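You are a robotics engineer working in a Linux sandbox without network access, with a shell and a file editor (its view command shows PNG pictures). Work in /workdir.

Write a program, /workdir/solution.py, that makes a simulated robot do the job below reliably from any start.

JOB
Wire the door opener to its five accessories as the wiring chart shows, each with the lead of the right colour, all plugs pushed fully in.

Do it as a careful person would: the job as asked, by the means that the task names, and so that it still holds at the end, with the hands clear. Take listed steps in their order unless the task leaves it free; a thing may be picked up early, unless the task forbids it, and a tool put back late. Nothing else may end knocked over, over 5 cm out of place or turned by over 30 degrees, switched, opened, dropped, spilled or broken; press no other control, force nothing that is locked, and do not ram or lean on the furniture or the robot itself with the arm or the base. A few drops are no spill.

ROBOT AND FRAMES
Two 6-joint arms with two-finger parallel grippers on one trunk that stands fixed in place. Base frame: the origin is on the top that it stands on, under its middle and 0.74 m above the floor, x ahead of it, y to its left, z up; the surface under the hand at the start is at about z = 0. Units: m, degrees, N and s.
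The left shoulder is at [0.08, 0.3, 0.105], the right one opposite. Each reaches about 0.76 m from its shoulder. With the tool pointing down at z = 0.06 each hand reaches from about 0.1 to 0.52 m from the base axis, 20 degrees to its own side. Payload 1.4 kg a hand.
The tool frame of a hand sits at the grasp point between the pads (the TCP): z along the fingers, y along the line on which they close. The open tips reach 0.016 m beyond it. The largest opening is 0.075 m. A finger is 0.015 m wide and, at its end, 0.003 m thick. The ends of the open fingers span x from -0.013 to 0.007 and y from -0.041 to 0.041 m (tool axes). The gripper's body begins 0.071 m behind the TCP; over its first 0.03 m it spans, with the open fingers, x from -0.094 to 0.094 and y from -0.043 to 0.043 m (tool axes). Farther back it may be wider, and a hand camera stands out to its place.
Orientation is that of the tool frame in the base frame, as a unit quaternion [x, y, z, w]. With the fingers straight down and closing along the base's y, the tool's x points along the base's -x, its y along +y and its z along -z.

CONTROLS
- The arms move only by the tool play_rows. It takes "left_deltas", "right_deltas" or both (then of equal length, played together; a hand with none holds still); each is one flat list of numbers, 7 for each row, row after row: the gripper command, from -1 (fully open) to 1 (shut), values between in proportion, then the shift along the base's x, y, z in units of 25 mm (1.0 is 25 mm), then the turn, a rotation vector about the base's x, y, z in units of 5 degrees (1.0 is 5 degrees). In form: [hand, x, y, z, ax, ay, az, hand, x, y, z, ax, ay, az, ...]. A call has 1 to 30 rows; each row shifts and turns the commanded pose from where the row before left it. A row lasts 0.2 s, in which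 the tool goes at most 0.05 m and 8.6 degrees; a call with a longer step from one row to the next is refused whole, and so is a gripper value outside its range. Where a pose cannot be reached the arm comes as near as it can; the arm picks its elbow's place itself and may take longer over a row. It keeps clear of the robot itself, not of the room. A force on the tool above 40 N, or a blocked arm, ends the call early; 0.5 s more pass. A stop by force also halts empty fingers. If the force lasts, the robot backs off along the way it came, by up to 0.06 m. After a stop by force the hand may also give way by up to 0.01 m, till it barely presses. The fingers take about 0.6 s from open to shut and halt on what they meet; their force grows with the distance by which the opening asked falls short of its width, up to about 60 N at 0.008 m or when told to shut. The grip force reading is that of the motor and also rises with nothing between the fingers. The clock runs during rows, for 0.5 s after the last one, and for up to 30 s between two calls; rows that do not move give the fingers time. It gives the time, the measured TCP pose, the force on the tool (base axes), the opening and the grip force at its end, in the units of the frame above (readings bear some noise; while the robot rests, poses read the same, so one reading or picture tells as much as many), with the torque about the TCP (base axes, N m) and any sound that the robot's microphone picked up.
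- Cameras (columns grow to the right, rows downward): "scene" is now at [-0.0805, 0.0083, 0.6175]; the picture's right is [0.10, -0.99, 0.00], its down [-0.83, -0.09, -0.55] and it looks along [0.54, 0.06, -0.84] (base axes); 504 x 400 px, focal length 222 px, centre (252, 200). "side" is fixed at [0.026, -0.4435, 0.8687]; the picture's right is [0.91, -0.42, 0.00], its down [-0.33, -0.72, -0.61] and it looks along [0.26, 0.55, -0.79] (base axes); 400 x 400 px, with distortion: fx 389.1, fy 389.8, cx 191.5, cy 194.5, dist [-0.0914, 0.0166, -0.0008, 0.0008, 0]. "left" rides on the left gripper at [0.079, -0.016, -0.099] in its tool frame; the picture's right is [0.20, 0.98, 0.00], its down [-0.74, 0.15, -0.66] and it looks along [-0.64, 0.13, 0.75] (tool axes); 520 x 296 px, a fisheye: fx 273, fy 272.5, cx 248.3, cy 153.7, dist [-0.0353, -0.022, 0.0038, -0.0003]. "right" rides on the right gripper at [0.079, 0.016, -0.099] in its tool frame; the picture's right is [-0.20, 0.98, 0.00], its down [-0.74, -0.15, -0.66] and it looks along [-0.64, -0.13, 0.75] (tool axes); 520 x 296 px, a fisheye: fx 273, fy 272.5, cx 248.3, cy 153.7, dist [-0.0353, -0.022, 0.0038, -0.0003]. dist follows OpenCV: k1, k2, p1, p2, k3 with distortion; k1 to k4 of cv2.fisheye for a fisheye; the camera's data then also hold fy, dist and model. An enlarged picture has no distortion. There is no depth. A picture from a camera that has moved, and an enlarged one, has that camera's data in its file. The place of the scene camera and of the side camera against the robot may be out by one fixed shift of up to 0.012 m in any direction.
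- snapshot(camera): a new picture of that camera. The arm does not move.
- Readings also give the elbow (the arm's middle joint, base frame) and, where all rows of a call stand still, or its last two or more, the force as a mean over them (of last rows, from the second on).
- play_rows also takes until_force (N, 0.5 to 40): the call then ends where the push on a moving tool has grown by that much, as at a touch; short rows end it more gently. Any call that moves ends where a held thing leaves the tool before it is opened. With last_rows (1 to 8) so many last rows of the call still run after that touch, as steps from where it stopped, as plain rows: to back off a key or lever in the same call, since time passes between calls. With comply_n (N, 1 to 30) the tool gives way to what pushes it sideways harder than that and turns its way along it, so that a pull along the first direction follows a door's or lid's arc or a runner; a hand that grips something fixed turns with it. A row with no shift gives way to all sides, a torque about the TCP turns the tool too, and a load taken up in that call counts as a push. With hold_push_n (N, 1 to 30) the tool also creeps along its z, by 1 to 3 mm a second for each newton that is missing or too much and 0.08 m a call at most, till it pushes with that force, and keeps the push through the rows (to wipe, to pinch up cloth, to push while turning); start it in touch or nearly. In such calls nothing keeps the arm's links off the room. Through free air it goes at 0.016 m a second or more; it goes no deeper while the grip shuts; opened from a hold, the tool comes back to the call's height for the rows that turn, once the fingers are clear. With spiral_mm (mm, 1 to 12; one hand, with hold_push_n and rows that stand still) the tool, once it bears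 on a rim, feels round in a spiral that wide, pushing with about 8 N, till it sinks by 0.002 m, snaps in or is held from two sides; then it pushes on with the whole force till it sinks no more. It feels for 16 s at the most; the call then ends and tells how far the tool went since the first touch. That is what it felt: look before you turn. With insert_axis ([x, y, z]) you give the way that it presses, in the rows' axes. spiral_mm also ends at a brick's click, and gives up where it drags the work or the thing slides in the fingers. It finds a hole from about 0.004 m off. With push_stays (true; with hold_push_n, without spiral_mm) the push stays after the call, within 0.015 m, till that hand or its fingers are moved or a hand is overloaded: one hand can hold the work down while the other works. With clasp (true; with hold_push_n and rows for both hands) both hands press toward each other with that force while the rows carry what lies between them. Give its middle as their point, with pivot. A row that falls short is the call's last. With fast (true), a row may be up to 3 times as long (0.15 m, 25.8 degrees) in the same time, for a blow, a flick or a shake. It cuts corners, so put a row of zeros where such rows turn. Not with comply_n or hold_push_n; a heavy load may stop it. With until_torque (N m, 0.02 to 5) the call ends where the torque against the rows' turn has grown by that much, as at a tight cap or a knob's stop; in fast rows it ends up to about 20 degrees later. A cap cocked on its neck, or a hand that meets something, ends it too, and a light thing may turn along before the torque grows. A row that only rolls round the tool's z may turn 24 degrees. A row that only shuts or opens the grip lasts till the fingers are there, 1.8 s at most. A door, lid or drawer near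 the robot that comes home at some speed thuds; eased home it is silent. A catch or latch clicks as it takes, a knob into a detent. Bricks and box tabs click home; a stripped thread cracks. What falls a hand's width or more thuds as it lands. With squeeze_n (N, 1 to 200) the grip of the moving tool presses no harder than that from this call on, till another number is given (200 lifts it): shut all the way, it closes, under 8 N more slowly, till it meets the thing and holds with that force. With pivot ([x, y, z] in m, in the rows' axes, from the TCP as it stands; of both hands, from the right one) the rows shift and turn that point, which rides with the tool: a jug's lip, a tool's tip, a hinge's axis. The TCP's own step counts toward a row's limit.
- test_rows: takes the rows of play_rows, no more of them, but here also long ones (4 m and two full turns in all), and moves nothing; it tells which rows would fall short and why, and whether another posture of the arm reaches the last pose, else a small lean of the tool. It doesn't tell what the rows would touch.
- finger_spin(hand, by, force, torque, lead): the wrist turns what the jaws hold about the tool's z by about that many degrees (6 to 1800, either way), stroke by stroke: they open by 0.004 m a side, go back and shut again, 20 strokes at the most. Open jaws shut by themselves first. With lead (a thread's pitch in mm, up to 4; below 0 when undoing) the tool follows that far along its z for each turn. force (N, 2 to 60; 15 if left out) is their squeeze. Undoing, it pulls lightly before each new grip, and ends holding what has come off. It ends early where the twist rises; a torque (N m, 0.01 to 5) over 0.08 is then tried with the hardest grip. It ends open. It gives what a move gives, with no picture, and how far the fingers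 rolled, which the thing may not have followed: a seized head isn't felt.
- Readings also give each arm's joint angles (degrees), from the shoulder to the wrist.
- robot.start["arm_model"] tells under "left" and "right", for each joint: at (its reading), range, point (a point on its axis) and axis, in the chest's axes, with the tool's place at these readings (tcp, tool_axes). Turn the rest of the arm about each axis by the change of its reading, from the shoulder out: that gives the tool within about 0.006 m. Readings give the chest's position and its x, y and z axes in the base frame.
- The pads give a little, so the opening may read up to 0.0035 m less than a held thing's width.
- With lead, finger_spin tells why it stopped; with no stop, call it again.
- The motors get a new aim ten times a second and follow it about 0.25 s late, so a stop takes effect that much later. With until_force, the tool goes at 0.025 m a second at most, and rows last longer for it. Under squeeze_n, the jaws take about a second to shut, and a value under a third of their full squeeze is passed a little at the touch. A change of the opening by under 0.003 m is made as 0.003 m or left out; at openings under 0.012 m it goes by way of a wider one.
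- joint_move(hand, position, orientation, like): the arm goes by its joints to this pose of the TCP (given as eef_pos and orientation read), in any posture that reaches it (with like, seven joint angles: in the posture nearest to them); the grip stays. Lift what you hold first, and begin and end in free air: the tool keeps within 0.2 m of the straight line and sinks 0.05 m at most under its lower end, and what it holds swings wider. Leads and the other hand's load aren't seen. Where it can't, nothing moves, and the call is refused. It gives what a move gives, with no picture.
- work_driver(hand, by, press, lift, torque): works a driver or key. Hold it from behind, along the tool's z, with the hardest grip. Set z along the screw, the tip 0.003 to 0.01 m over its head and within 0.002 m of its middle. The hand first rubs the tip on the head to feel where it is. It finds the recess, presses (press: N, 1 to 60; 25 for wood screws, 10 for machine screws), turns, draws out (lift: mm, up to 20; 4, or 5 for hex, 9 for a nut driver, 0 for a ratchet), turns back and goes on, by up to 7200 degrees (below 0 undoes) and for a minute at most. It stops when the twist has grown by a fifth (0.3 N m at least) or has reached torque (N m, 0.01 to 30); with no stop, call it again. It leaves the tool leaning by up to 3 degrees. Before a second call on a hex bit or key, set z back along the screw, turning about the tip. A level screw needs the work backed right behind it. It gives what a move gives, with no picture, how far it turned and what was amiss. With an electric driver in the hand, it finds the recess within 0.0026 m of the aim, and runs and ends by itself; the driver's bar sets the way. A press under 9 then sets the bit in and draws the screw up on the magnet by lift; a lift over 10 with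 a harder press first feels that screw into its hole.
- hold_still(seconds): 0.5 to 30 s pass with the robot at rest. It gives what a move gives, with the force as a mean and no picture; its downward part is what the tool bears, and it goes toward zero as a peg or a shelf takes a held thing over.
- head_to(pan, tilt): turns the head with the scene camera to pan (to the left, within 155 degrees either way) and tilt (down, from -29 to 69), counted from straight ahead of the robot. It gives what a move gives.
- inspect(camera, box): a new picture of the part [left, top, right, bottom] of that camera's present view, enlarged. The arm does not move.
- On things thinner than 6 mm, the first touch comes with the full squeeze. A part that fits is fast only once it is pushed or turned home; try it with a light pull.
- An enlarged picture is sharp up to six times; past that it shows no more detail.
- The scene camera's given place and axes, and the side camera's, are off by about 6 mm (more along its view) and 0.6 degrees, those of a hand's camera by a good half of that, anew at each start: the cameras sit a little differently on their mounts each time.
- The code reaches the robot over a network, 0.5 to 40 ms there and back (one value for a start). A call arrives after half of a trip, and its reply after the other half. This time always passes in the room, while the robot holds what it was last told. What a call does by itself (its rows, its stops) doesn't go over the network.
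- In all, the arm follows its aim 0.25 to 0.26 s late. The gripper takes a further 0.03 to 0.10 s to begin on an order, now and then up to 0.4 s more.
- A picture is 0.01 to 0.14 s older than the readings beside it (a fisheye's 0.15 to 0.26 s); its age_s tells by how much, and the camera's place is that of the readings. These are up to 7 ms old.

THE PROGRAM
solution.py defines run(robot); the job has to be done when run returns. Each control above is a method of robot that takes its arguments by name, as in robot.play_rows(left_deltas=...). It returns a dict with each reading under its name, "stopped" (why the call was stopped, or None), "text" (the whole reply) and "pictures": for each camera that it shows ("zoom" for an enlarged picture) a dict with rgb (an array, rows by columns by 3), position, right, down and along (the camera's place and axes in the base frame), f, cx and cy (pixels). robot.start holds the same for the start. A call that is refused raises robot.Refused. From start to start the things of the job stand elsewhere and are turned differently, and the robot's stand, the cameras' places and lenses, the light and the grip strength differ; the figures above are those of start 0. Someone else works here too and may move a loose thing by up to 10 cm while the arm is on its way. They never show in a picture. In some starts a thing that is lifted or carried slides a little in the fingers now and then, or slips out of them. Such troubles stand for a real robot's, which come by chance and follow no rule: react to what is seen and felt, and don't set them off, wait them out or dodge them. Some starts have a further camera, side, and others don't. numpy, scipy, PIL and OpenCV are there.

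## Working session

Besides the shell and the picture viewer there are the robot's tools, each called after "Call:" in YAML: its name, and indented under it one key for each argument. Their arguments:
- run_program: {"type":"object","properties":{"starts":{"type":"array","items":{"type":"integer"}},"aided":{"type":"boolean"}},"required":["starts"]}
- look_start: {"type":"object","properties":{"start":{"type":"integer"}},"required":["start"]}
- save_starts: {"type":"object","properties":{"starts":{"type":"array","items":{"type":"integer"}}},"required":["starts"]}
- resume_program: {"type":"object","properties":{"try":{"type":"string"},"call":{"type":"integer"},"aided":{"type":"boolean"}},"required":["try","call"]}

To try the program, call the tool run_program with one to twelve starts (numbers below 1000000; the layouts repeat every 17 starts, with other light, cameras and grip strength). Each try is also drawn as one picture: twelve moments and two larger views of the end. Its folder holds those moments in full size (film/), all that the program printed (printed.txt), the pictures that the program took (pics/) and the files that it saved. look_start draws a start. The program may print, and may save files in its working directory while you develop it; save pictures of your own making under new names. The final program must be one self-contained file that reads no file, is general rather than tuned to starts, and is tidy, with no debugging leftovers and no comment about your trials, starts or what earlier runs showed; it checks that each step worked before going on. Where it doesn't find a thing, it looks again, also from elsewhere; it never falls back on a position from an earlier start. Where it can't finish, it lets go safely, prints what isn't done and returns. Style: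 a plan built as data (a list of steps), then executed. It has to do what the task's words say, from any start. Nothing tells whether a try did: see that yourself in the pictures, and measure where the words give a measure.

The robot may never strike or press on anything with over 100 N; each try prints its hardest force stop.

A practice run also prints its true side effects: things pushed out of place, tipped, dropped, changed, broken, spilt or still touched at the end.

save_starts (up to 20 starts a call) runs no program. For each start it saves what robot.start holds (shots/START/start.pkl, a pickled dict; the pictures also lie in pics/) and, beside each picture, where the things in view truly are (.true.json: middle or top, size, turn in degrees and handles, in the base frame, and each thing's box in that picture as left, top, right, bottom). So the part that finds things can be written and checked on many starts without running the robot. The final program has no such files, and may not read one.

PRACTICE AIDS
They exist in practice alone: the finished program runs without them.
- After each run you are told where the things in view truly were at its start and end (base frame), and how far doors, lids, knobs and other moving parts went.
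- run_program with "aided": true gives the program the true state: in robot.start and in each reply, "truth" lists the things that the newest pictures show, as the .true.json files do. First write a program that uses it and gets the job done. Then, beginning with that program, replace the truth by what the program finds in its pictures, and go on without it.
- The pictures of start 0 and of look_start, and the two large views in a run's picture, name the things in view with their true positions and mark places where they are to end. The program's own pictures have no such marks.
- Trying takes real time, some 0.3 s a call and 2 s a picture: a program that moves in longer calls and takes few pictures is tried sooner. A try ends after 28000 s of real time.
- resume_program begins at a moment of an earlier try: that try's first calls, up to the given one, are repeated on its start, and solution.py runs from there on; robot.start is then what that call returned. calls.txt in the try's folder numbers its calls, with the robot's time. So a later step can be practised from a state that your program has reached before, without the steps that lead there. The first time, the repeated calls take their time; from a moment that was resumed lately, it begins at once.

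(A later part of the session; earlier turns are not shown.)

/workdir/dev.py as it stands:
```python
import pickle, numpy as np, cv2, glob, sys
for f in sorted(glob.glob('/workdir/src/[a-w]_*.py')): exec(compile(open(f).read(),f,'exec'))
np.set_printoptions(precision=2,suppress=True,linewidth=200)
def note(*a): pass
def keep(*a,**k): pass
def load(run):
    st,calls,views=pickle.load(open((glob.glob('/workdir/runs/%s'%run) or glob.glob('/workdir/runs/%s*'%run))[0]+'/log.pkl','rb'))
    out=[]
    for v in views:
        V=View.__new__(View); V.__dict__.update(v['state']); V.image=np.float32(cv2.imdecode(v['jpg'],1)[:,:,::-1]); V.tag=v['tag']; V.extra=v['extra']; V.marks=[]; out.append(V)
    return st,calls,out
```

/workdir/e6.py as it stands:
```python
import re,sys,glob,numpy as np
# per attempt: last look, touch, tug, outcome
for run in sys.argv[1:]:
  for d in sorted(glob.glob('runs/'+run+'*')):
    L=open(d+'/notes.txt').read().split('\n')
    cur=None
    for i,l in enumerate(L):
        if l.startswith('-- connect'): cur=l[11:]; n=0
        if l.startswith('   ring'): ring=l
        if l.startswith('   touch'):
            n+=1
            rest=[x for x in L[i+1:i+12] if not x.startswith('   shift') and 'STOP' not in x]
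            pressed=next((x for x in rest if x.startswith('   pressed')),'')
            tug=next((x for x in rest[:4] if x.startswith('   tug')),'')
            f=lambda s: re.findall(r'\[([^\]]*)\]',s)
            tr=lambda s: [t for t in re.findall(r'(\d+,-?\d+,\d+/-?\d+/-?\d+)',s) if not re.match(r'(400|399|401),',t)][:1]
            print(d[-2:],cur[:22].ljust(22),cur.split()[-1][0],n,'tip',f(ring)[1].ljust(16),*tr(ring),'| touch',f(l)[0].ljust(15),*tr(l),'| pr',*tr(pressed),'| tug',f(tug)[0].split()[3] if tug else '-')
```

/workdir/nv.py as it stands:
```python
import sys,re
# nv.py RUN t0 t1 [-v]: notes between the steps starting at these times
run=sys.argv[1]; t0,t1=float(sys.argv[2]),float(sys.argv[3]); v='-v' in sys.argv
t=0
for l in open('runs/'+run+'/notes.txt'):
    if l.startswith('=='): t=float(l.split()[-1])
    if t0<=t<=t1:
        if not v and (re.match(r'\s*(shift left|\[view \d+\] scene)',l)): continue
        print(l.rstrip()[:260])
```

```bash
cd /workdir; for k in 0 2 3 4; do echo "#### $k"; grep -E "^(==|TROUBLE|-- [^e])" runs/022_start$k/notes.txt | cut -c1-150; done
```

```text
#### 0
== get the left arm ready 0.00
== get the right arm ready 7.40
== read the chart and find the sockets 14.70
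== make room for the red lead 15.80
-- shift purple [361.3  29.4   7.5] left [30.0  0.0] [187.5 -37.5   7.5] 30.00 0.06
== plug in one end of the red lead 57.00
-- connect red WALL BUTTON right
-- finish WALL BUTTON
== plug in the other end of the red lead 137.00
-- connect red port 4 right
-- finish port 4
== make room for the orange lead 234.70
== plug in one end of the orange lead 234.70
-- connect orange BACKUP BATTERY right
== plug in the other end of the orange lead 283.60
-- connect orange port 6 right
== make room for the purple lead 340.10
== plug in one end of the purple lead 340.10
-- connect purple port 5 left
== plug in the other end of the purple lead 393.60
-- shift purple [206.6 -85.4   7.5] left [30.0  0.0] [ 262.5 -175.0    7.5] 0.00 0.04
TROUBLE 414 the left arm cannot carry the purple plug there
== plug in the other end of the purple lead 430.10
-- shift purple [208.9 -88.4   7.5] left [30.0  0.0] [ 262.5 -175.0    7.5] 0.00 0.04
-- connect purple KEYPAD right
== make room for the white lead 520.90
== plug in one end of the white lead 520.90
-- connect white port 1 left
TROUBLE 546 the white plug has turned in the fingers
== plug in one end of the white lead 562.60
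-- connect white port 1 left
-- finish port 1
== plug in the other end of the white lead 650.00
-- connect white BEAM RECEIVER left
== make room for the yellow lead 696.00
== plug in one end of the yellow lead 696.00
-- draw yellow [ 314.1 -139.8    7.5] right [15.0  0.0] [233.4 -91.5   7.5] [-59.4  26.4  -0.0]
-- draw yellow [ 262.9 -105.5    7.5] right [3.0 0.0] [223.8 -84.6   7.5] [-56.3  32.5  -0.0]
-- shift yellow [211.2 -68.7   7.5] right [30.0  0.0] [350.0  62.5   7.5] 0.00 0.23
-- connect yellow port 2 left
-- finish port 2
== plug in the other end of the yellow lead 864.40
-- draw yellow [262.6 131.4   7.5] left [15.0  0.0] [223.7 110.7   7.5] [-52.6 -38.2  -0.0]
-- shift yellow [213.8 120.3   7.5] left [3.0 0.0] [325.0 275.0   7.5] 0.00 0.19
-- connect yellow BEAM SENDER left
-- finish BEAM SENDER
-- finish BEAM SENDER
-- finish BEAM SENDER
-- finish BEAM SENDER
TROUBLE 1110 could not lay the yellow lead ready
== plug in the other end of the yellow lead 1115.50
-- finish BEAM SENDER
TROUBLE 1115 the plug was not heard to snap home in BEAM SENDER
== plug in the other end of the yellow lead 1115.50
-- finish BEAM SENDER
TROUBLE 1115 the plug was not heard to snap home in BEAM SENDER
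== plug in the other end of the yellow lead 1115.50
-- finish BEAM SENDER
TROUBLE 1115 the plug was not heard to snap home in BEAM SENDER
== make room for the yellow lead 1115.50
== plug in one end of the yellow lead 1115.50
== plug in the other end of the yellow lead 1115.50
-- finish BEAM SENDER
TROUBLE 1115 the plug was not heard to snap home in BEAM SENDER
== plug in the other end of the yellow lead 1115.50
-- finish BEAM SENDER
TROUBLE 1115 the plug was not heard to snap home in BEAM SENDER
== plug in the other end of the yellow lead 1115.50
-- finish BEAM SENDER
TROUBLE 1115 the plug was not heard to snap home in BEAM SENDER
== plug in the other end of the yellow lead 1115.50
-- finish BEAM SENDER
TROUBLE 1115 the plug was not heard to snap home in BEAM SENDER
== make room for the yellow lead 1115.50
== plug in one end of the yellow lead 1115.50
== plug in the other end of the yellow lead 1115.50
-- finish BEAM SENDER
TROUBLE 1115 the plug was not heard to snap home in BEAM SENDER
== plug in the other end of the yellow lead 1115.50
-- finish BEAM SENDER
TROUBLE 1115 the plug was not heard to snap home in BEAM SENDER
== plug in the other end of the yellow lead 1115.50
-- finish BEAM SENDER
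TROUBLE 1115 the plug was not heard to snap home in BEAM SENDER
== plug in the other end of the yellow lead 1115.50
-- finish BEAM SENDER
TROUBLE 1115 the plug was not heard to snap home in BEAM SENDER
#### 2
== get the left arm ready 0.00
== get the right arm ready 7.50
== read the chart and find the sockets 14.80
== make room for the white lead 16.00
-- shift yellow [329.8 126.9   7.5] left [30.0  0.0] [350.0  50.0   7.5] 0.00 -0.01
== plug in one end of the white lead 53.90
-- shift white [355.8 281.1   7.5] left [30.0  0.0] [362.5 137.5   7.5] 0.00 0.18
-- connect white BEAM RECEIVER left
== plug in the other end of the white lead 131.60
-- connect white port 1 left
== make room for the yellow lead 179.30
== plug in one end of the yellow lead 179.30
-- connect yellow port 2 left
-- finish port 2
== plug in the other end of the yellow lead 260.20
-- connect yellow BEAM SENDER left
TROUBLE 311 neither hand gets to the yellow plug or its cable
== plug in the other end of the yellow lead 311.70
TROUBLE 311 neither hand gets to the yellow plug or its cable
== plug in the other end of the yellow lead 311.70
-- finish BEAM SENDER
-- connect yellow BEAM SENDER left
TROUBLE 372 something keeps the hand from the yellow plug
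== plug in the other end of the yellow lead 378.80
-- connect yellow BEAM SENDER left
TROUBLE 397 something keeps the hand from the yellow plug
== make room for the purple lead 405.20
-- shift orange [ 339.7 -277.0    7.5] right [30.0  0.0] [ 312.5 -312.5    7.5] 0.00 -0.02
== plug in one end of the purple lead 436.40
-- connect purple port 5 right
== plug in the other end of the purple lead 486.30
-- connect purple KEYPAD right
TROUBLE 578 the purple plug has turned in the fingers
== plug in the other end of the purple lead 593.80
-- connect purple KEYPAD right
TROUBLE 671 the purple plug has turned in the fingers
== plug in the other end of the purple lead 686.70
-- connect purple KEYPAD right
TROUBLE 777 the purple plug has turned in the fingers
== plug in the other end of the purple lead 793.50
-- connect purple KEYPAD right
== make room for the red lead 858.60
== plug in one end of the red lead 858.60
-- connect red port 4 right
TROUBLE 878 the red plug is not where it was seen
== plug in one end of the red lead 886.50
-- connect red port 4 right
-- finish port 4
== plug in the other end of the red lead 972.50
-- shift red [ 243.7 -129.4    7.5] right [3.0 0.0] [ 250.0 -137.5    7.5] 0.00 0.00
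TROUBLE 972 out of the right arm's reach
== plug in the other end of the red lead 972.50
-- shift red [ 243.7 -129.4    7.5] right [3.0 0.0] [ 250.0 -137.5    7.5] 0.00 0.00
TROUBLE 972 out of the right arm's reach
== plug in the other end of the red lead 972.50
-- draw red [ 243.8 -129.6    7.5] left [15.0  0.0] [229.1 -87.8   7.5] [-26.4  59.4  -0.0]
-- shift red [209.5 -82.7   7.5] left [30.0  0.0] [ 250.0 -112.5    7.5] 0.00 0.04
-- shift red [ 224.9 -130.9    7.5] right [3.0 0.0] [ 250.0 -137.5    7.5] 0.00 0.01
-- connect red WALL BUTTON right
-- finish WALL BUTTON
== make room for the orange lead 1154.00
== plug in one end of the orange lead 1154.00
-- connect orange BACKUP BATTERY right
== plug in the other end of the orange lead 1199.90
-- connect orange port 6 right
== make room for the yellow lead 1258.10
== plug in one end of the yellow lead 1258.10
== plug in the other end of the yellow lead 1258.10
-- draw yellow [406.4 262.3   7.5] left [15.0  0.0] [370.6 236.3   7.5] [-52.6 -38.2  -0.0]
TROUBLE 1271 the fingers missed the cable
== plug in the other end of the yellow lead 1276.90
-- connect yellow BEAM SENDER left
TROUBLE 1295 something keeps the hand from the yellow plug
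== plug in the other end of the yellow lead 1303.70
-- connect yellow BEAM SENDER left
TROUBLE 1320 something keeps the hand from the yellow plug
== plug in the other end of the yellow lead 1326.00
-- draw yellow [406.4 262.3   7.5] left [15.0  0.0] [370.6 236.3   7.5] [-52.6 -38.2  -0.0]
TROUBLE 1339 the fingers missed the cable
== make room for the yellow lead 1344.70
== plug in one end of the yellow lead 1344.70
== plug in the other end of the yellow lead 1344.70
-- connect yellow BEAM SENDER left
TROUBLE 1360 something keeps the hand from the yellow plug
== plug in the other end of the yellow lead 1366.10
-- draw yellow [411.4 253.2   7.5] left [15.0  0.0] [373.8 229.8   7.5] [-56.3 -32.5  -0.0]
-- connect yellow BEAM SENDER left
-- finish BEAM SENDER
#### 3
== get the left arm ready 0.00
== get the right arm ready 7.40
== read the chart and find the sockets 15.10
== make room for the red lead 16.20
-- shift purple [337.8 -67.2   7.5] right [30.0  0.0] [ 187.5 -125.0    7.5] 0.00 0.05
== plug in one end of the red lead 57.40
-- connect red WALL BUTTON right
-- finish WALL BUTTON
== plug in the other end of the red lead 132.30
-- connect red port 4 right
-- finish port 4
== make room for the orange lead 214.80
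== plug in one end of the orange lead 214.80
-- connect orange BACKUP BATTERY right
== plug in the other end of the orange lead 265.00
-- connect orange port 6 right
== make room for the purple lead 320.80
== plug in one end of the purple lead 320.80
-- connect purple port 5 right
== plug in the other end of the purple lead 373.10
-- shift purple [ 210.1 -195.7    7.5] right [15.0  0.0] [ 212.5 -200.0    7.5] 0.00 0.00
-- connect purple KEYPAD right
== make room for the white lead 461.10
== plug in one end of the white lead 461.10
-- shift white [366.3 269.7   7.5] left [30.0  0.0] [350.0 125.0   7.5] 0.00 0.20
-- connect white BEAM RECEIVER left
TROUBLE 576 the white plug has turned in the fingers
== plug in one end of the white lead 593.70
-- connect white BEAM RECEIVER left
TROUBLE 672 the white plug has turned in the fingers
== plug in one end of the white lead 689.70
-- connect white BEAM RECEIVER left
-- finish BEAM RECEIVER
-- finish BEAM RECEIVER
-- finish BEAM RECEIVER
== plug in the other end of the white lead 856.80
-- connect white port 1 left
== make room for the yellow lead 908.60
== plug in one end of the yellow lead 908.60
-- shift yellow [ 215.0 -104.6    7.5] right [30.0  0.0] [225.0  25.0   7.5] 0.00 0.18
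-- draw yellow [ 321.4 -181.5    7.5] right [15.0  0.0] [ 228.3 -168.1    7.5] [-63.6  13.5  -0.0]
-- draw yellow [ 330.4 -164.0    7.5] right [15.0  0.0] [ 226.8 -168.0    7.5] [-64.6   6.8  -0.0]
-- draw yellow [ 321.4 -161.8    7.5] right [15.0  0.0] [ 227.8 -167.9    7.5] [-64.6   6.8  -0.0]
-- connect yellow port 2 right
-- finish port 2
== plug in the other end of the yellow lead 1111.60
-- draw yellow [231.5  86.4   7.5] right [15.0  0.0] [212.2  46.6   7.5] [-26.4 -59.4  -0.0]
-- shift yellow [202.2  37.1   7.5] left [-12.0 180.0] [312.5 200.0   7.5] 30.00 0.19
-- connect yellow BEAM SENDER left
-- finish BEAM SENDER
#### 4
== get the left arm ready 0.00
== get the right arm ready 7.40
== read the chart and find the sockets 14.70
== make room for the red lead 15.80
== plug in one end of the red lead 15.80
-- connect red WALL BUTTON right
-- finish WALL BUTTON
== plug in the other end of the red lead 100.30
-- connect red port 4 right
-- finish port 4
== make room for the orange lead 192.90
== plug in one end of the orange lead 192.90
-- shift orange [ 239.7 -351.0    7.5] right [15.0  0.0] [ 337.5 -337.5    7.5] 0.00 0.08
-- connect orange BACKUP BATTERY right
== plug in the other end of the orange lead 264.90
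-- connect orange port 6 right
== make room for the purple lead 316.50
== plug in one end of the purple lead 316.50
-- shift purple [346.7   7.9   7.5] right [30.0  0.0] [200.0 -62.5   7.5] 0.00 0.07
-- shift purple [276.7 100.3   7.5] left [30.0  0.0] [337.5  25.0   7.5] 0.00 0.12
-- shift purple [212.2 -71.0   7.5] right [30.0  0.0] [ 212.5 -162.5    7.5] 0.00 0.05
-- connect purple port 5 right
== plug in the other end of the purple lead 477.70
-- connect purple KEYPAD right
== make room for the white lead 534.10
-- shift yellow [283.0  83.7   7.5] left [30.0  0.0] [212.5  87.5   7.5] 0.00 -0.01
== plug in one end of the white lead 571.10
-- shift white [344.7 276.4   7.5] left [30.0  0.0] [337.5 150.0   7.5] 0.00 0.17
-- connect white BEAM RECEIVER left
TROUBLE 670 the white plug has turned in the fingers
== plug in one end of the white lead 688.20
-- connect white BEAM RECEIVER left
TROUBLE 752 the white plug has turned in the fingers
== plug in one end of the white lead 769.20
-- connect white BEAM RECEIVER left
-- connect white BEAM RECEIVER left
TROUBLE 855 something keeps the hand from the white plug
== plug in one end of the white lead 861.90
-- connect white BEAM RECEIVER left
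TROUBLE 879 something keeps the hand from the white plug
== plug in the other end of the white lead 885.50
-- connect white port 1 left
-- draw white [383.8 193.9   7.5] left [15.0  0.0] [339.7 190.8   7.5] [-65.0  -0.0  -0.0]
-- connect white BEAM RECEIVER left
-- finish BEAM RECEIVER
-- finish BEAM RECEIVER
-- finish BEAM RECEIVER
-- finish BEAM RECEIVER
TROUBLE 1161 could not lay the white lead ready
== plug in the other end of the white lead 1167.50
-- finish BEAM RECEIVER
TROUBLE 1167 the plug was not heard to snap home in BEAM RECEIVER
== plug in the other end of the white lead 1167.50
-- finish BEAM RECEIVER
TROUBLE 1167 the plug was not heard to snap home in BEAM RECEIVER
== plug in the other end of the white lead 1167.50
-- finish BEAM RECEIVER
TROUBLE 1167 the plug was not heard to snap home in BEAM RECEIVER
== make room for the yellow lead 1167.50
== plug in one end of the yellow lead 1167.50
-- shift yellow [222.9  60.0   7.5] left [30.0  0.0] [200.0  87.5   7.5] 0.00 0.03
-- shift yellow [225.6  50.1   7.5] left [30.0  0.0] [200.0  87.5   7.5] 0.00 0.04
-- shift yellow [227.2  42.9   7.5] left [30.0  0.0] [200.0  87.5   7.5] 0.00 0.05
-- draw yellow [ 298.3 -119.6    7.5] right [15.0  0.0] [ 225.8 -132.8    7.5] [-65.0  -0.0  -0.0]
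-- connect yellow port 2 right
-- finish port 2
== plug in the other end of the yellow lead 1380.30
-- connect yellow BEAM SENDER left
-- finish BEAM SENDER
== make room for the white lead 1461.50
== plug in one end of the white lead 1461.50
== plug in the other end of the white lead 1461.50
-- finish BEAM RECEIVER
TROUBLE 1461 the plug was not heard to snap home in BEAM RECEIVER
== plug in the other end of the white lead 1461.50
-- finish BEAM RECEIVER
TROUBLE 1461 the plug was not heard to snap home in BEAM RECEIVER
== plug in the other end of the white lead 1461.50
-- finish BEAM RECEIVER
TROUBLE 1461 the plug was not heard to snap home in BEAM RECEIVER
== plug in the other end of the white lead 1461.50
-- finish BEAM RECEIVER
TROUBLE 1461 the plug was not heard to snap home in BEAM RECEIVER
== make room for the white lead 1461.50
== plug in one end of the white lead 1461.50
== plug in the other end of the white lead 1461.50
-- finish BEAM RECEIVER
TROUBLE 1461 the plug was not heard to snap home in BEAM RECEIVER
== plug in the other end of the white lead 1461.50
-- finish BEAM RECEIVER
TROUBLE 1461 the plug was not heard to snap home in BEAM RECEIVER
== plug in the other end of the white lead 1461.50
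-- finish BEAM RECEIVER
TROUBLE 1461 the plug was not heard to snap home in BEAM RECEIVER
== plug in the other end of the white lead 1461.50
-- finish BEAM RECEIVER
TROUBLE 1461 the plug was not heard to snap home in BEAM RECEIVER
```

```bash
cd /workdir && python3 nv.py 022_start0 864 1100 | awk '/-- connect yellow BEAM SENDER/{f=1} f' | grep -vE "haul|\[view.*(find|track|lifted)" | cut -c1-220 | head -150
```

```text
-- connect yellow BEAM SENDER left
  [view 236] sight BEAM SENDER
sight BEAM SENDER [ 0.5  3.4 -0.3] [ 0.0 -2.2 -1.2] 1.00
find 0.93 [ 1.8  3.8 -2.5] [318.3 289.9   8.3] [-1.9  1.3 27.4] 0.92
track [-2.4  0.4  1.6] [-0.6  0.6 27.7] 0.94
   error [14.1  2.3 -6.5]
track [ 0.6  1.2 -1.4] [-0.3  0.9 27.6] 0.94
   error [ 0.4  0.9 -3.9]
track [0.2 0.2 0.4] [-0.2  0.3 27.6] 0.94
   error [ 0.0  0.4 -0.1]
grip 14.10 [-7.0  0.0 19.2] [ 0.0 -0.8  0.0] err [ 0.0  0.4 -0.1]
   foreign 0.00
  [view 242] aim BEAM SENDER
   held [-7.2  0.3 19.3] [ 0.1 -0.7  0.2] 0.76
   ring 1 [5.8 2.6 2.9] 0.88 tip [-33.4  -8.0  -8.2] 401,110,45/0/1 362,332,39/0/2
  [view 243] aim BEAM SENDER
   held [-7.0  0.3 19.1] [ 0.2 -0.9  0.2] 0.77
   ring 0 [-1.7  0.6 -4.5] 0.03 tip [-8.7 -0.7  6.4] 401,110,45/0/1 385,339,49/0/3
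  [view 244] aim BEAM SENDER
   held [-6.9  0.2 19.0] [ 0.1 -0.8  0.5] 0.85
   ring 0 [0.0 0.0 0.0] 0.00 tip [-7.0 -1.5 -0.2] 401,110,45/-1/1 388,340,47/0/3
   touch [-2.1 -1.2 -2.6] [-0.2  1.1  0.0] 401,110,45/-1/1 393,340,46/0/-1
   push 6 [-5.8  0.1 -0.9] 401,110,45/-1/1 393,340,46/0/-1
   push 14 [-12.4  -0.8  -2.1] 401,110,45/-1/1 394,340,46/0/-1
   pressed [-1.5 -0.5 -2.5] 401,110,45/-1/1 394,340,46/0/-1
   tug [-0.1  0.0 -0.0  0.1  0.0 -0.0]
   tug [ 0.0  0.0 -0.0  0.1 -0.0  0.0]
scan ['BACKUP BATTERY', 'BEAM RECEIVER', 'BEAM SENDER', 'KEYPAD', 'WALL BUTTON', 'port 1', 'port 2', 'port 4', 'port 5', 'port 6'] | white | yellow | red | purple | orange
-- finish BEAM SENDER
find 0.89 [-3.2 -1.5 -0.3] [393.4 337.0  47.8] [-1.5 -3.1  6.6] 0.83
track [ 1.4 -0.4 -1.2] [-0.7 -7.3  6.9] 0.92
   error [ 15.8   0.1 -11.9]
track [ 1.5  1.2 -0.1] [-0.8 -7.6  6.9] 0.91
   error [-0.5  0.7 -5.0]
track [-0.4  0.5 -0.7] [-0.9 -8.0  7.0] 0.94
   error [-0.8  0.7 -1.1]
grip 14.10 [-6.4  0.0 21.7] [0.0 6.5 0.0] err [-0.8  0.7 -1.1]
   push 20 [-23.1   0.3  -0.5] 401,110,45/-1/1 394,337,42/8/7
   push 26 [-27.9  -0.8   1.6] 401,110,45/-1/1 394,337,42/8/7
   push 30 [-31.9  -0.9   6.0] 401,110,45/-1/1 394,337,42/8/7
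   push 34 [-33.7  -0.4  10.8] 401,110,45/-1/1 394,337,42/8/7
   push 38 [-36.3  -1.6  14.6] 401,110,45/-1/1 395,337,42/8/7
STOP left stopped in row 2 (left hand): the force on the tool passed its limit at 40 N (the readings are from after the stop); the commanded pose is now the measured one [378.1 334.5  57.4] [-1.3  0.2 -0.3] False
   push 42 [-1.3  0.2 -0.3] 401,110,45/-1/1 395,337,42/8/7
STOP left stopped in row 7 (left hand): the force on the tool passed its limit at 43 N (the readings are from after the stop); the commanded pose is now the measured one [378.6 334.3  57.5] [-2.1  0.1  0.6] False
   push 46 [-2.1  0.1  0.6] 401,110,45/-1/1 395,337,42/8/7
jump [ 0.0 -0.6  1.0 -0.8 -0.0  0.0]
scan ['BACKUP BATTERY', 'BEAM RECEIVER', 'BEAM SENDER', 'KEYPAD', 'WALL BUTTON', 'port 1', 'port 2', 'port 4', 'port 5', 'port 6'] | white | yellow | red | purple | orange
-- finish BEAM SENDER
find 0.91 [-1.7 -0.4  0.9] [394.9 338.2  48.9] [ 0.7 -1.3  4.3] 0.91
track [ 1.1  0.2 -1.6] [ 0.3 -5.2  4.0] 0.94
   error [ 17.0   0.8 -10.0]
track [ 2.0 -0.1  0.2] [ 0.1 -5.4  3.9] 0.95
   error [ 2.9  0.1 -2.6]
track [-1.3 -0.0 -1.6] [ 0.1 -5.2  4.0] 0.95
   error [-0.8 -0.1 -0.7]
grip 14.10 [-6.8 -0.0 21.5] [0.0 7.3 0.0] err [-0.8 -0.1 -0.7]
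STOP left stopped in row 8 (left hand): the arm was blocked; the commanded pose is now the measured one [378.0 336.5  58.2] [ 1.5  0.5 -0.2] False
   push 20 [-20.0   0.2   0.0] 401,110,45/-1/1 395,338,43/5/4
   push 26 [-30.6  -1.4   5.2] 401,110,45/-1/1 395,338,43/6/4
   push 30 [-35.3  -1.2   9.6] 401,110,45/-1/1 395,338,43/6/4
STOP left stopped in row 4 (left hand): the force on the tool passed its limit at 40 N (the readings are from after the stop); the commanded pose is now the measured one [379.2 336.4  57.9] [ 1.2  0.6 -0.1] False
   push 34 [ 1.2  0.6 -0.1] 401,110,45/-1/1 395,338,43/6/4
STOP left stopped in row 8 (left hand): the force on the tool passed its limit at 42 N (the readings are from after the stop); the commanded pose is now the measured one [379.2 336.4  57.7] [-2.5 -0.2  0.1] False
   push 38 [-36.1   0.4  16.5] 401,110,45/-1/1 395,338,43/6/4
STOP left stopped in row 7 (left hand): the force on the tool passed its limit at 42 N (the readings are from after the stop); the commanded pose is now the measured one [379.1 336.4  57.7] [-0.6 -0.4  0.0] False
   push 42 [-0.6 -0.4  0.0] 401,110,45/-1/1 395,338,43/6/4
STOP left stopped in row 7 (left hand): the force on the tool passed its limit at 43 N (the readings are from after the stop); the commanded pose is now the measured one [379.2 336.4  57.7] [0.2 0.4 0.4] False
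   push 46 [0.2 0.4 0.4] 401,110,45/-1/1 395,338,43/6/4
jump [ 0.1 -0.8  0.9 -1.0  0.2  0.2]
scan ['BACKUP BATTERY', 'BEAM RECEIVER', 'BEAM SENDER', 'KEYPAD', 'WALL BUTTON', 'port 1', 'port 2', 'port 4', 'port 5', 'port 6'] | white | yellow | red | purple | orange
-- finish BEAM SENDER
find 0.92 [-1.7 -0.0  1.4] [394.9 338.5  49.5] [-0.0 -1.6  3.1] 0.84
track [ 2.6  0.2 -2.0] [-0.0 -4.5  2.8] 0.92
   error [ 18.6  -0.1 -10.3]
track [ 1.2 -0.1 -0.8] [-0.4 -4.8  2.5] 0.92
   error [ 2.6  1.4 -1.4]
track [-0.8  2.2  0.1] [-0.4 -4.9  2.9] 0.92
   error [-0.3  1.5  0.5]
grip 14.10 [-7.7  0.0 20.9] [0.0 8.0 0.0] err [-0.3  1.5  0.5]
   push 20 [-22.5  -2.2   0.0] 401,110,45/-1/1 395,338,44/5/4
   push 26 [-26.7  -1.9   3.1] 401,110,45/-1/1 395,338,44/5/4
   push 30 [-30.3  -1.9   7.9] 401,110,45/-1/1 395,338,44/5/4
   push 34 [-33.8  -0.7  12.3] 401,110,45/-1/1 395,338,44/5/4
STOP left stopped in row 4 (left hand): the force on the tool passed its limit at 40 N (the readings are from after the stop); the commanded pose is now the measured one [379.3 337.3  57.2] [-0.6  0.3 -0.8] False
   push 38 [-0.6  0.3 -0.8] 401,110,45/-1/1 396,338,44/5/4
STOP left stopped in row 7 (left hand): the force on the tool passed its limit at 41 N (the readings are from after the stop); the commanded pose is now the measured one [380.2 337.0  57.0] [-1.5  0.6 -0.7] False
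   push 42 [-1.5  0.6 -0.7] 401,110,45/-1/1 396,338,43/4/5
STOP left stopped in row 7 (left hand): the force on the tool passed its limit at 43 N (the readings are from after the stop); the commanded pose is now the measured one [380.4 337.0  57.1] [-1.2 -0.3  0.5] False
   push 46 [-1.2 -0.3  0.5] 401,110,45/-1/1 396,338,43/4/5
jump [ 0.0 -0.8  0.7 -0.8 -0.0  0.3]
scan ['BACKUP BATTERY', 'BEAM RECEIVER', 'BEAM SENDER', 'KEYPAD', 'WALL BUTTON', 'port 1', 'port 2', 'port 4', 'port 5', 'port 6'] | white | yellow | red | purple | orange
-- finish BEAM SENDER
find 0.92 [-1.4  0.3  1.4] [395.2 338.9  49.4] [ 0.1 -1.0  2.3] 0.86
track [ 2.4  0.6 -2.0] [-0.2 -5.1  1.8] 0.92
   error [ 18.0   1.9 -11.0]
track [ 0.1 -0.3 -0.8] [-0.2 -4.9  1.7] 0.94
   error [-0.8 -0.1 -2.6]
track [-0.3 -0.2 -0.0] [ 0.0 -5.3  1.8] 0.94
   error [-1.5 -0.2 -1.2]
track [-1.0  0.0 -0.7] [-0.1 -5.1  1.7] 0.94
   error [-0.9 -0.1 -0.6]
grip 14.30 [-6.8 -0.0 21.3] [0.0 7.0 0.0] err [-0.9 -0.1 -0.6]
   push 20 [-23.4  -1.1   0.5] 401,110,45/-1/1 396,339,43/3/4
   push 26 [-28.0  -0.5   4.1] 401,110,45/-1/1 396,339,43/3/4
   push 30 [-31.9  -1.2   8.2] 401,110,45/-1/1 396,339,43/3/4
   push 34 [-37.0  -0.9  13.2] 401,110,45/-1/1 396,339,43/3/4
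STOP left stopped in row 3 (left hand): the force on the tool passed its limit at 40 N (the readings are from after the stop); the commanded pose is now the measured one [378.2 337.9  56.9] [-0.7  0.4 -0.2] False
   push 38 [-0.7  0.4 -0.2] 401,110,45/-1/1 396,339,43/3/4
STOP left stopped in row 7 (left hand): the force on the tool passed its limit at 40 N (the readings are from after the stop); the commanded pose is now the measured one [379.1 337.6  53.2] [ 4.5  1.3 -0.4] False
   push 42 [ 4.5  1.3 -0.4] 401,110,45/-1/1 396,339,41/4/12
STOP left stopped in row 8 (left hand): the force on the tool passed its limit at 47 N (the readings are from after the stop); the commanded pose is now the measured one [380.0 337.4  53.4] [1.1 0.1 0.2] False
   push 46 [-37.4   1.2  15.8] 401,110,45/-1/1 396,339,41/4/12
TROUBLE 1110 could not lay the yellow lead ready
jump [ 0.4 -1.0  1.0 -1.0  0.3  0.5]
```

```bash
cd /workdir && python3 e6.py 022
```

```text
t0 red WALL BUTTON right  r 1 tip -4.0  1.3  1.6   385,-129,48/1/0 | touch  3.0 -0.0 -1.0  392,-130,45/0/-1 | pr 395,-130,45/0/0 | tug 0.1
t0 red port 4 right       r 1 tip -7.3 -0.1  0.8   379,30,48/1/0 | touch  4.8 -0.5  0.7  391,30,48/0/0 | pr 391,30,48/-1/0 | tug 2.0
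t0 red port 4 right       r 2 tip -2.2  2.8  1.8   386,33,47/0/0 | touch  4.1 -0.3 -1.2  392,30,44/-1/0 | pr 395,30,45/-1/1 | tug 0.1
t0 orange BACKUP BATTERY  r 1 tip -5.2  0.6  1.9   383,-305,47/1/1 | touch  3.7 -0.1 -0.0  392,-305,45/1/-1 | pr 395,-305,45/1/-1 | tug 0.1
t0 orange port 6 right    r 1 tip -5.3 -0.3  0.6   385,-50,46/0/1 | touch  2.7  0.4 -0.0  393,-50,45/-1/1 | pr 395,-49,45/-1/1 | tug 0.1
t0 purple port 5 left     l 1 tip -6.5 -0.1 -0.3   383,-10,45/-1/1 | touch  3.2 -0.9 -1.2  392,-11,44/0/1 | pr 396,-10,44/1/2 | tug 0.1
t0 purple KEYPAD right    r 1 tip -7.7  1.2 -1.5   385,-215,45/2/0 | touch 0.6 0.4 0.6     393,-215,46/1/-4 | pr 395,-215,46/1/-3 | tug 0.1
t0 white port 1 left      l 1 tip -6.9 -1.1  0.5   387,149,46/1/0 | touch -1.5 -0.0 -0.8  393,150,45/1/-1 | pr 395,148,45/4/0 | tug 0.1
t0 white BEAM RECEIVER le l 1 tip -5.5  0.8  0.5   384,245,45/0/3 | touch 3.4 0.7 0.5     392,245,45/0/0 | pr 396,245,45/0/1 | tug 0.1
t0 yellow port 2 left     l 1 tip -5.3 -1.3 -0.3   384,109,45/-1/2 | touch  3.2 -0.1 -0.3  392,110,45/0/0 | pr 395,110,45/1/1 | tug 0.1
t0 yellow BEAM SENDER lef l 1 tip -7.0 -1.5 -0.2   388,340,47/0/3 | touch -2.1 -1.2 -2.6  393,340,46/0/-1 | pr 394,340,46/0/-1 | tug 0.1
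t2 white BEAM RECEIVER le l 1 tip -6.6 -1.5 -1.6   383,194,44/0/2 | touch  2.6  0.2 -1.3  393,195,44/0/2 | pr 396,195,44/0/3 | tug 0.0
t2 white port 1 left      l 1 tip -4.2 -1.4  2.1   386,99,47/0/2 | touch  2.3  0.1 -0.6  393,100,44/0/1 | pr 396,100,44/0/2 | tug 0.1
t2 yellow port 2 left     l 1 tip -5.8  0.1  0.8   384,60,45/0/2 | touch  2.7  0.6 -1.0  393,60,44/1/2 | pr 396,60,44/1/3 | tug 0.1
t2 yellow BEAM SENDER lef l 1 tip -5.1 -0.3  0.1   391,287,49/0/3 | touch -3.6  0.4 -4.3  392,290,45/1/0 | pr 394,290,45/0/1 | tug 0.1
t2 purple port 5 right    r 1 tip -4.7  2.8  0.9   383,-57,47/1/0 | touch  3.8 -0.3 -1.5  391,-60,45/0/0 | pr 396,-60,45/0/0 | tug 0.9
t2 purple KEYPAD right    r 1 tip -5.8  5.1 -0.2   384,-261,47/1/1 | touch  2.2  4.5 -2.5  391,-261,45/1/0 | pr 390,-252,46/1/0 | tug 2.2
t2 purple KEYPAD right    r 2 tip -5.2  1.3 -0.7   383,-263,47/-2/0 | touch  3.5  2.4 -0.9  391,-261,47/-2/-1 | pr 390,-254,47/-1/-1 | tug 2.0
t2 purple KEYPAD right    r 3 tip -6.3  5.2 -0.6   382,-259,47/-3/-1 | touch  3.5  5.3 -1.9  391,-259,46/-3/-2 | pr 391,-254,46/-3/-2 | tug 2.5
t2 purple KEYPAD right    r 4 tip -2.3  4.9  3.8   386,-258,51/-4/-2 | touch 3.3 5.4 0.7     391,-257,48/-5/-3 | pr 391,-250,49/-5/-2 | tug 2.4
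t2 purple KEYPAD right    r 5 tip -6.9  5.8  0.3   382,-256,49/-7/-3 | touch  2.9  5.4 -1.3  391,-257,47/-7/-4 | pr 391,-248,48/-7/-3 | tug 2.1
t2 purple KEYPAD right    r 1 tip -8.7  5.0 -2.1   380,-261,45/1/0 | touch  2.3  6.1 -0.8  391,-260,46/1/-1 | pr 391,-252,46/1/0 | tug 2.5
t2 purple KEYPAD right    r 2 tip -5.0  4.9  1.6   383,-260,49/-2/-1 | touch  3.5  5.0 -1.2  391,-259,46/-2/-2 | pr 391,-253,47/-2/-1 | tug 2.1
t2 purple KEYPAD right    r 3 tip -6.5  4.1 -1.6   383,-259,46/-4/-2 | touch  2.3  4.6 -4.0  391,-258,44/-4/-3 | pr 390,-255,45/-4/-3 | tug 3.0
t2 purple KEYPAD right    r 4 tip -2.7  3.7  4.1   385,-258,53/-5/-3 | touch  3.9  5.1 -0.9  391,-257,49/-5/-4 | pr 391,-249,49/-5/-3 | tug 2.8
t2 purple KEYPAD right    r 1 tip -7.9  5.4 -0.9   380,-261,47/1/-2 | touch  2.7  4.5 -1.4  391,-261,46/1/-2 | pr 391,-254,46/1/-2 | tug 2.3
t2 purple KEYPAD right    r 2 tip -3.3  6.9  1.6   385,-258,49/-1/-2 | touch  3.3  5.4 -0.8  391,-259,47/-1/-3 | pr 391,-257,47/-1/-3 | tug 2.2
t2 purple KEYPAD right    r 3 tip -3.9  2.8  1.7   385,-261,49/-3/-4 | touch  2.6  3.5 -2.7  391,-260,45/-3/-5 | pr 391,-253,46/-3/-5 | tug 2.7
t2 purple KEYPAD right    r 4 tip -6.1  3.2  2.4   383,-259,51/-4/-5 | touch 2.7 4.6 0.1     391,-258,49/-4/-5 | pr 391,-255,48/-5/-5 | tug 2.3
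t2 purple KEYPAD right    r 5 tip -5.1  5.1  0.4   384,-257,50/-6/-6 | touch  2.4  4.1 -1.6  391,-258,47/-6/-6 | pr 391,-253,48/-6/-6 | tug 2.8
t2 purple KEYPAD right    r 1 tip -4.4  4.4  1.5   385,-261,48/0/0 | touch  2.1  3.7 -1.4  391,-262,46/0/-1 | pr 391,-258,45/0/-1 | tug 1.9
t2 purple KEYPAD right    r 2 tip -6.6  2.5 -0.1   382,-262,47/-1/-1 | touch  3.3  2.2 -0.5  392,-263,46/-1/-2 | pr 395,-264,46/-2/-1 | tug 0.1
t2 red port 4 right       r 1 tip -5.9  1.0  2.5   385,-20,47/1/1 | touch 1.2 0.1 0.0     392,-20,45/1/0 | pr 396,-20,45/0/0 | tug 0.4
t2 red WALL BUTTON right  r 1 tip -7.0 -0.1  2.1   386,-181,47/1/0 | touch 0.9 0.2 0.2     393,-180,45/0/-1 | pr 397,-180,45/0/-1 | tug 0.8
t2 orange BACKUP BATTERY  r 1 tip -9.4  1.2 -4.2   380,-354,42/0/0 | touch  3.1  0.2 -1.3  392,-355,45/0/0 | pr 395,-355,45/0/0 | tug 0.2
t2 orange port 6 right    r 1 tip -5.1  6.5  1.7   385,-94,47/1/1 | touch  2.4  0.4 -1.5  392,-100,44/0/2 | pr 395,-100,44/-1/3 | tug 0.1
t2 yellow BEAM SENDER lef l 1 tip -10.5  -1.9   2.0 387,289,44/0/4 | touch -3.9 -0.3  1.1  393,290,45/1/0 | pr 395,290,45/1/-1 | tug 0.1
t3 red WALL BUTTON right  r 1 tip -6.0 -0.4  0.1   383,-231,46/1/0 | touch  3.3 -0.0 -1.2  392,-230,45/1/-1 | pr 396,-230,45/1/0 | tug 0.1
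t3 red port 4 right       r 1 tip -5.4 -0.2 -0.1   383,-70,46/1/2 | touch  4.2  0.7 -0.6  392,-69,46/1/2 | pr 395,-70,45/0/0 | tug 0.0
t3 orange BACKUP BATTERY  r 1 tip -6.0 -0.3  0.3   385,-406,46/0/1 | touch  1.8  0.7 -1.2  392,-405,45/0/0 | pr 395,-405,45/1/1 | tug 0.1
t3 orange port 6 right    r 1 tip -3.3 -0.4  1.5   388,-150,47/0/2 | touch  1.8 -0.0 -0.9  393,-150,45/-1/1 | pr 396,-150,44/-1/1 | tug 0.1
t3 purple port 5 right    r 1 tip -4.7  0.4  0.8   386,-110,46/2/2 | touch  2.0 -0.2 -0.4  392,-110,45/1/0 | pr 396,-110,45/1/0 | tug 0.1
t3 purple KEYPAD right    r 1 tip -6.3 -0.2  0.3   385,-316,46/1/0 | touch  1.2 -0.0 -0.8  392,-316,45/1/-1 | pr 395,-316,45/1/0 | tug 0.1
t3 white BEAM RECEIVER le l 1 tip -7.8 -2.9 -0.3   382,142,43/-2/4 | touch  1.3 -4.8 -1.6  391,140,42/-1/4 | pr 386,133,43/-1/3 | tug 3.3
t3 white BEAM RECEIVER le l 2 tip -8.6 -3.0 -1.7   376,140,45/0/2 | touch  2.5 -3.6 -0.4  387,139,45/1/3 | pr 386,133,49/2/3 | tug 3.0
t3 white BEAM RECEIVER le l 3 tip -8.1 -0.6 -2.3   375,140,45/3/1 | touch  4.3 -3.5 -1.8  388,137,45/4/1 | pr 387,128,50/5/2 | tug 3.2
t3 white BEAM RECEIVER le l 4 tip -8.7 -1.8  0.9   376,139,49/6/0 | touch  3.9 -3.1  0.3  389,137,48/7/0 | pr 388,128,52/8/1 | tug 3.1
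t3 white BEAM RECEIVER le l 1 tip -8.0 -1.9  0.1   382,143,43/-1/5 | touch  1.5 -5.6 -0.2  391,139,42/-1/5 | pr 389,133,43/-1/4 | tug 3.3
t3 white BEAM RECEIVER le l 2 tip -8.0 -3.4 -1.7   379,141,44/1/3 | touch  2.9 -2.3 -0.3  390,141,44/2/3 | pr 388,135,48/3/3 | tug 3.2
t3 white BEAM RECEIVER le l 3 tip -7.0 -2.9 -1.2   379,139,45/3/1 | touch  2.6 -2.7 -1.9  388,140,44/4/1 | pr 389,134,49/5/1 | tug 3.2
t3 white BEAM RECEIVER le l 4 tip -8.1  0.2  0.5   379,141,48/6/-1 | touch  4.0 -2.2  2.4  391,139,49/7/0 | pr 389,133,52/8/-1 | tug 3.1
t3 white BEAM RECEIVER le l 1 tip -7.1 -2.7  0.5   383,142,44/-1/4 | touch  1.6 -2.2 -0.9  392,143,43/-1/4 | pr 394,144,43/1/4 | tug 0.4
t3 white port 1 left      l 1 tip -5.8  0.0  1.5   385,51,46/-2/4 | touch  1.7 -0.4 -0.0  393,51,44/-2/3 | pr 395,50,44/-1/4 | tug 0.1
t3 yellow port 2 right    r 1 tip -6.6 -1.5 -0.8   382,8,43/1/4 | touch 3.5 0.2 0.7     392,10,44/0/1 | pr 395,10,44/-1/2 | tug 0.1
t3 yellow BEAM SENDER lef l 1 tip -6.8  0.5 -0.8   384,240,43/0/4 | touch 1.4 0.1 0.4     393,240,44/0/3 | pr 395,240,44/0/4 | tug 0.1
t4 red WALL BUTTON right  r 1 tip -6.2  0.5 -1.0   383,-180,45/1/1 | touch  2.3 -0.1 -1.2  392,-180,45/1/0 | pr 395,-180,45/1/1 | tug 0.1
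t4 red port 4 right       r 1 tip -6.2 -4.0 -1.1   381,-24,45/1/1 | touch  3.1 -2.0 -3.2  391,-22,43/0/0 | pr 391,-22,43/0/0 | tug 1.7
t4 red port 4 right       r 2 tip -4.7  2.4  3.3   384,-16,48/1/1 | touch  3.5 -1.3 -0.5  392,-20,45/0/0 | pr 396,-20,45/0/0 | tug 0.0
t4 orange BACKUP BATTERY  r 1 tip -5.3 -1.1 -0.2   384,-356,46/0/2 | touch  2.9  0.1 -2.0  392,-355,44/1/2 | pr 396,-355,44/1/2 | tug 0.1
t4 orange port 6 right    r 1 tip -4.8 -1.1  0.7   387,-101,46/1/1 | touch  2.2 -0.3 -1.1  393,-100,45/0/1 | pr 397,-100,44/0/1 | tug 0.1
t4 purple port 5 right    r 1 tip -7.1 -0.9 -0.2   385,-62,44/1/1 | touch  0.9  0.5 -0.3  393,-60,45/1/1 | pr 396,-60,45/0/1 | tug 0.1
t4 purple KEYPAD right    r 1 tip -6.4 -1.0 -0.4   387,-267,45/1/0 | touch -0.5  0.0 -0.1  393,-266,45/1/-1 | pr 395,-266,45/1/-1 | tug 0.2
t4 white BEAM RECEIVER le l 1 tip -7.9 -6.0 -0.2   383,189,44/-1/3 | touch  0.0 -5.7 -2.5  391,189,42/0/3 | pr 390,184,44/1/4 | tug 2.5
t4 white BEAM RECEIVER le l 2 tip -5.5 -6.6  1.4   381,187,46/2/4 | touch  3.3 -5.0  1.6  390,189,46/3/4 | pr 390,183,49/5/5 | tug 2.7
t4 white BEAM RECEIVER le l 3 tip -6.2 -6.8 -1.6   381,185,42/6/4 | touch  3.4 -5.6 -2.8  391,186,41/6/4 | pr 389,179,44/8/5 | tug 2.6
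t4 white BEAM RECEIVER le l 1 tip -7.5 -4.4 -0.2   383,190,44/0/3 | touch  0.8 -6.1 -1.1  391,188,44/0/3 | pr 390,183,45/1/4 | tug 2.4
t4 white BEAM RECEIVER le l 2 tip -5.1 -4.9  2.2   382,189,47/3/4 | touch  2.2 -5.5 -1.3  389,188,44/3/3 | pr 389,180,47/5/5 | tug 2.5
t4 white BEAM RECEIVER le l 3 tip -6.7 -6.6  0.8   380,185,45/6/5 | touch  4.4 -5.1 -0.6  391,186,44/7/4 | pr 390,180,46/9/6 | tug 2.5
t4 white BEAM RECEIVER le l 1 tip -8.9 -5.5 -1.3   382,190,43/-1/3 | touch  0.5 -4.6 -2.0  391,191,42/0/3 | pr 391,191,43/0/4 | tug 1.4
t4 white BEAM RECEIVER le l 2 tip -1.1  2.8  1.3   388,197,46/1/4 | touch  2.2  3.4 -2.8  391,197,43/1/3 | pr 391,197,43/1/3 | tug 1.3
t4 white port 1 left      l 1 tip -6.8  0.3 -0.4   383,101,44/-1/4 | touch  2.9 -0.2 -0.3  392,100,44/0/3 | pr 395,100,44/0/3 | tug 0.0
t4 white BEAM RECEIVER le l 1 tip -5.9 -0.4 -0.1   385,195,44/-1/4 | touch  0.8  0.3 -0.4  392,195,44/0/3 | pr 394,195,44/0/4 | tug 0.1
t4 yellow port 2 right    r 1 tip -6.8 -1.9 -0.6   384,58,43/0/4 | touch 1.9 0.5 0.5     392,60,44/0/3 | pr 396,60,44/0/3 | tug 0.1
t4 yellow BEAM SENDER lef l 1 tip -7.6 -0.9 -0.4   387,290,43/0/3 | touch -0.6 -0.6  0.3  394,290,44/0/1 | pr 395,290,44/0/1 | tug 0.1
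```

```bash
cd /workdir && python3 nv.py 022_start2 486 560 -v | grep -vE "\[view" | cut -c1-200 | head -75; cat lagd.py
```

```text
== plug in the other end of the purple lead 486.30
-- ends KEYPAD 0 False
-- connect purple KEYPAD right
find 0.93 [ 4.9 -4.7 -2.5] [ 368.2 -154.9   10.1] [ 0.1  1.9 -0.8] 0.92
track [-1.0 -1.0 -0.0] [ 0.0  0.4 -0.8] 0.89
   error [15.7 -4.4 -8.7]
   shift left [ 2.0 -1.2  2.0]
track [-2.1 -1.9 -2.2] [-0.1  0.6 -0.8] 0.89
   error [15.7 -3.0 -8.1]
   shift left [ 1.4 -1.3 -0.2]
track [2.9 1.8 2.2] [ 0.0  0.3 -0.7] 0.83
   error [ 4.1  0.6 -1.0]
   shift left [ 2.1 -0.0  0.7]
track [-0.9 -0.1 -0.7] [-0.0  0.6 -0.7] 0.78
   error [ 1.3 -0.1  0.1]
grip 14.10 [-8.5 -0.0 19.5] [ 0.0 -1.6  0.0] err [ 1.3 -0.1  0.1]
   haul [ 334.2 -154.5   50.2] [-1.1 -1.2 -0.6] 14.10
   foreign 0.00
   haul [ 340.9 -204.2   56.8] [ 0.7 -3.7  0.8] 14.10
   haul [ 346.2 -253.8   57.4] [ 2.7 -7.4  0.2] 14.10
   shift left [ 2.4 -6.6  0.8]
   held [-8.9 -0.3 19.1] [-0.4 -1.8  0.1] 0.83
   ring 1 [-0.1 -0.7  0.1] 0.60 tip [-28.1  12.0  -4.3] 401,-60,45/-1/1 360,-254,43/2/0
   shift left [ 2.1 -5.0  0.6]
   held [-8.8 -0.3 19.2] [-0.2 -2.1 -0.3] 0.83
   ring 0 [ 0.2 -0.4  0.5] 0.38 tip [-15.4   5.3  -1.1] 401,-60,45/-1/1 373,-260,46/1/1
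   shift left [-0.5 -4.7 -0.7]
   held [-8.9 -0.3 19.3] [-0.3 -2.0  0.0] 0.83
   ring 0 [ 0.4 -0.3  0.9] 0.33 tip [-5.8  5.1 -0.2] 401,-60,45/-1/1 384,-261,47/1/1
   shift left [ 1.4 -4.5 -0.7]
   shift left [ 1.1 -4.3  1.6]
   shift left [ 2.9 -4.5  2.5]
   touch [ 2.2  4.5 -2.5] [ 0.1 -0.2  0.4] 401,-60,45/0/1 391,-261,45/1/0
   push 6 [-5.2 -2.3 -2.1] 401,-60,45/0/1 391,-261,45/0/0
   push 14 [-13.2  -1.6  -1.7] 401,-60,45/0/1 391,-261,45/0/0
   pressed [ 0.5 16.6 -2.1] 401,-60,45/0/1 390,-252,46/1/0
   tug [ 0.9  0.0 -0.0  2.2  0.0  0.8]
   shift left [-1.7 -3.0 -0.7]
   MISS -1.47
   shift left [-0.1 -3.0  0.1]
   held [-8.8 -0.2 19.1] [-0.1 -2.1 -0.1] 0.79
   ring 0 [-0.6 -2.2 -1.0] 0.38 tip [-12.4   5.2   1.0] 401,-60,45/0/1 375,-261,48/-1/0
   shift left [-1.2 -3.8  0.3]
   held [-8.8 -0.3 19.3] [-0.1 -2.0 -0.1] 0.83
   ring 0 [0.6 2.4 0.2] 0.32 tip [-5.2  1.3 -0.7] 401,-60,45/0/1 383,-263,47/-2/0
   shift left [-2.7 -2.2 -1.7]
   shift left [ 0.1 -2.4  0.5]
   shift left [ 1.5 -2.4  0.9]
   touch [ 3.5  2.4 -0.9] [-0.2  0.5 -2.0] 401,-60,45/0/1 391,-261,47/-2/-1
   push 6 [-7.1 -2.9 -2.9] 401,-60,45/0/1 391,-261,47/-2/-1
   push 14 [-13.2  -2.2  -2.3] 401,-60,45/0/1 391,-261,47/-2/-1
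   pressed [ 2.0 12.7 -0.4] 401,-60,45/0/1 390,-254,47/-1/-1
   tug [ 0.8  0.2 -0.1  2.0  0.0  0.6]
   shift left [-2.0 -4.8 -0.7]
   MISS 0.01
   shift left [ 1.6 -5.1 -0.0]
   held [-8.8 -0.2 19.2] [-0.1 -2.1 -0.1] 0.83
   ring 0 [-0.1 -0.4 -0.5] 0.47 tip [-14.6   5.5  -0.9] 401,-60,45/0/1 373,-258,47/-3/-2
   shift left [ 0.1 -4.9 -1.3]
   held [-8.8 -0.2 19.2] [-0.2 -2.0 -0.0] 0.83
   ring 0 [ 0.2 -0.3  0.4] 0.35 tip [-6.3  5.2 -0.6] 401,-60,45/0/1 382,-259,47/-3/-1
   shift left [ 1.5 -4.7  0.1]
   shift left [ 0.1 -4.8 -0.8]
   shift left [ 1.5 -5.3  0.4]
   touch [ 3.5  5.3 -1.9] [-0.6  1.4 -3.7] 401,-60,45/1/1 391,-259,46/-3/-2
   push 6 [-6.5 -2.5 -1.6] 401,-60,45/1/1 391,-258,46/-3/-2
   push 14 [-15.1  -1.9  -2.4] 401,-60,45/1/1 391,-258,46/-3/-2
   pressed [ 2.5 11.8 -1.7] 401,-60,45/1/1 391,-254,46/-3/-2
   tug [ 0.6  0.0 -0.0  2.5 -0.0  0.4]
   shift left [-2.2 -4.3 -2.7]
   MISS 0.52
   shift left [ 2.4 -3.7  3.3]
   held [-8.7 -0.2 19.2] [-0.1 -2.2 -0.2] 0.83
   ring 0 [0.1 0.1 0.1] 0.44 tip [-15.6   3.6  -1.8] 401,-60,45/1/1 373,-260,46/-4/-3
   shift left [-3.3 -5.7 -1.5]
from dev import *
class R: pass
def aims(run):
    st,calls,_=pickle.load(open('runs/%s/log.pkl'%run,'rb'))
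    r=R(); r.start=st
    arms={s:Arm(r,s) for s in ('left','right')}
    pose={s:arms[s].forward(arms[s].q)[:2] for s in arms}
    out=[]
    for i,(name,k,rep) in enumerate(calls):
        if name=='joint_move':
            s=k['hand']; arms[s].read(rep); pose[s]=(np.array(k['position']),Rotation.from_quat(k['orientation']).as_matrix()); arms[s].aim=arms[s].inverse(*pose[s],arms[s].q)
        if name!='play_rows': continue
        s='left' if 'left_deltas' in k else 'right'; a=arms[s]
        rows=np.array(k[s+'_deltas']).reshape(-1,7); p,Rm=pose[s]
        q0=a.q.copy(); aim0=a.aim.copy()
        for row in rows: p=p+row[1:4]*0.025; Rm=rot(row[4:]*deg(5))@Rm
        a.read(rep)
        bad=rep['stopped'] or 'out of reach' in rep['text']
        if bad: p,Rm=a.position,a.axes
        pose[s]=(p,Rm); aim=a.inverse(p,Rm,a.q)
        if aim is None: aim=a.q.copy(); bad=True
        a.aim=aim
        out.append(dict(i=i,t=rep['time'],side=s,q0=q0,q=a.q.copy(),aim0=aim0,aim=aim.copy(),bad=bool(bad),p=a.position.copy(),gap=a.gap,grip=rows[-1,0],n=len(rows),J=a.jacobian.copy(),arm=a))
    return out
if __name__=='__main__':
    run,t0,t1=sys.argv[1],float(sys.argv[2]),float(sys.argv[3])
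    for o in aims(run):
        if t0<=o['t']<=t1: print(o['t'],o['side'][0],o['n'],'q',np.degrees(o['q'][:4]),'dq',np.degrees(o['q']-o['q0'])[:4],'lag',np.degrees(o['aim']-o['q'])[:4],'p',o['p']*1000,'BAD' if o['bad'] else '')
```

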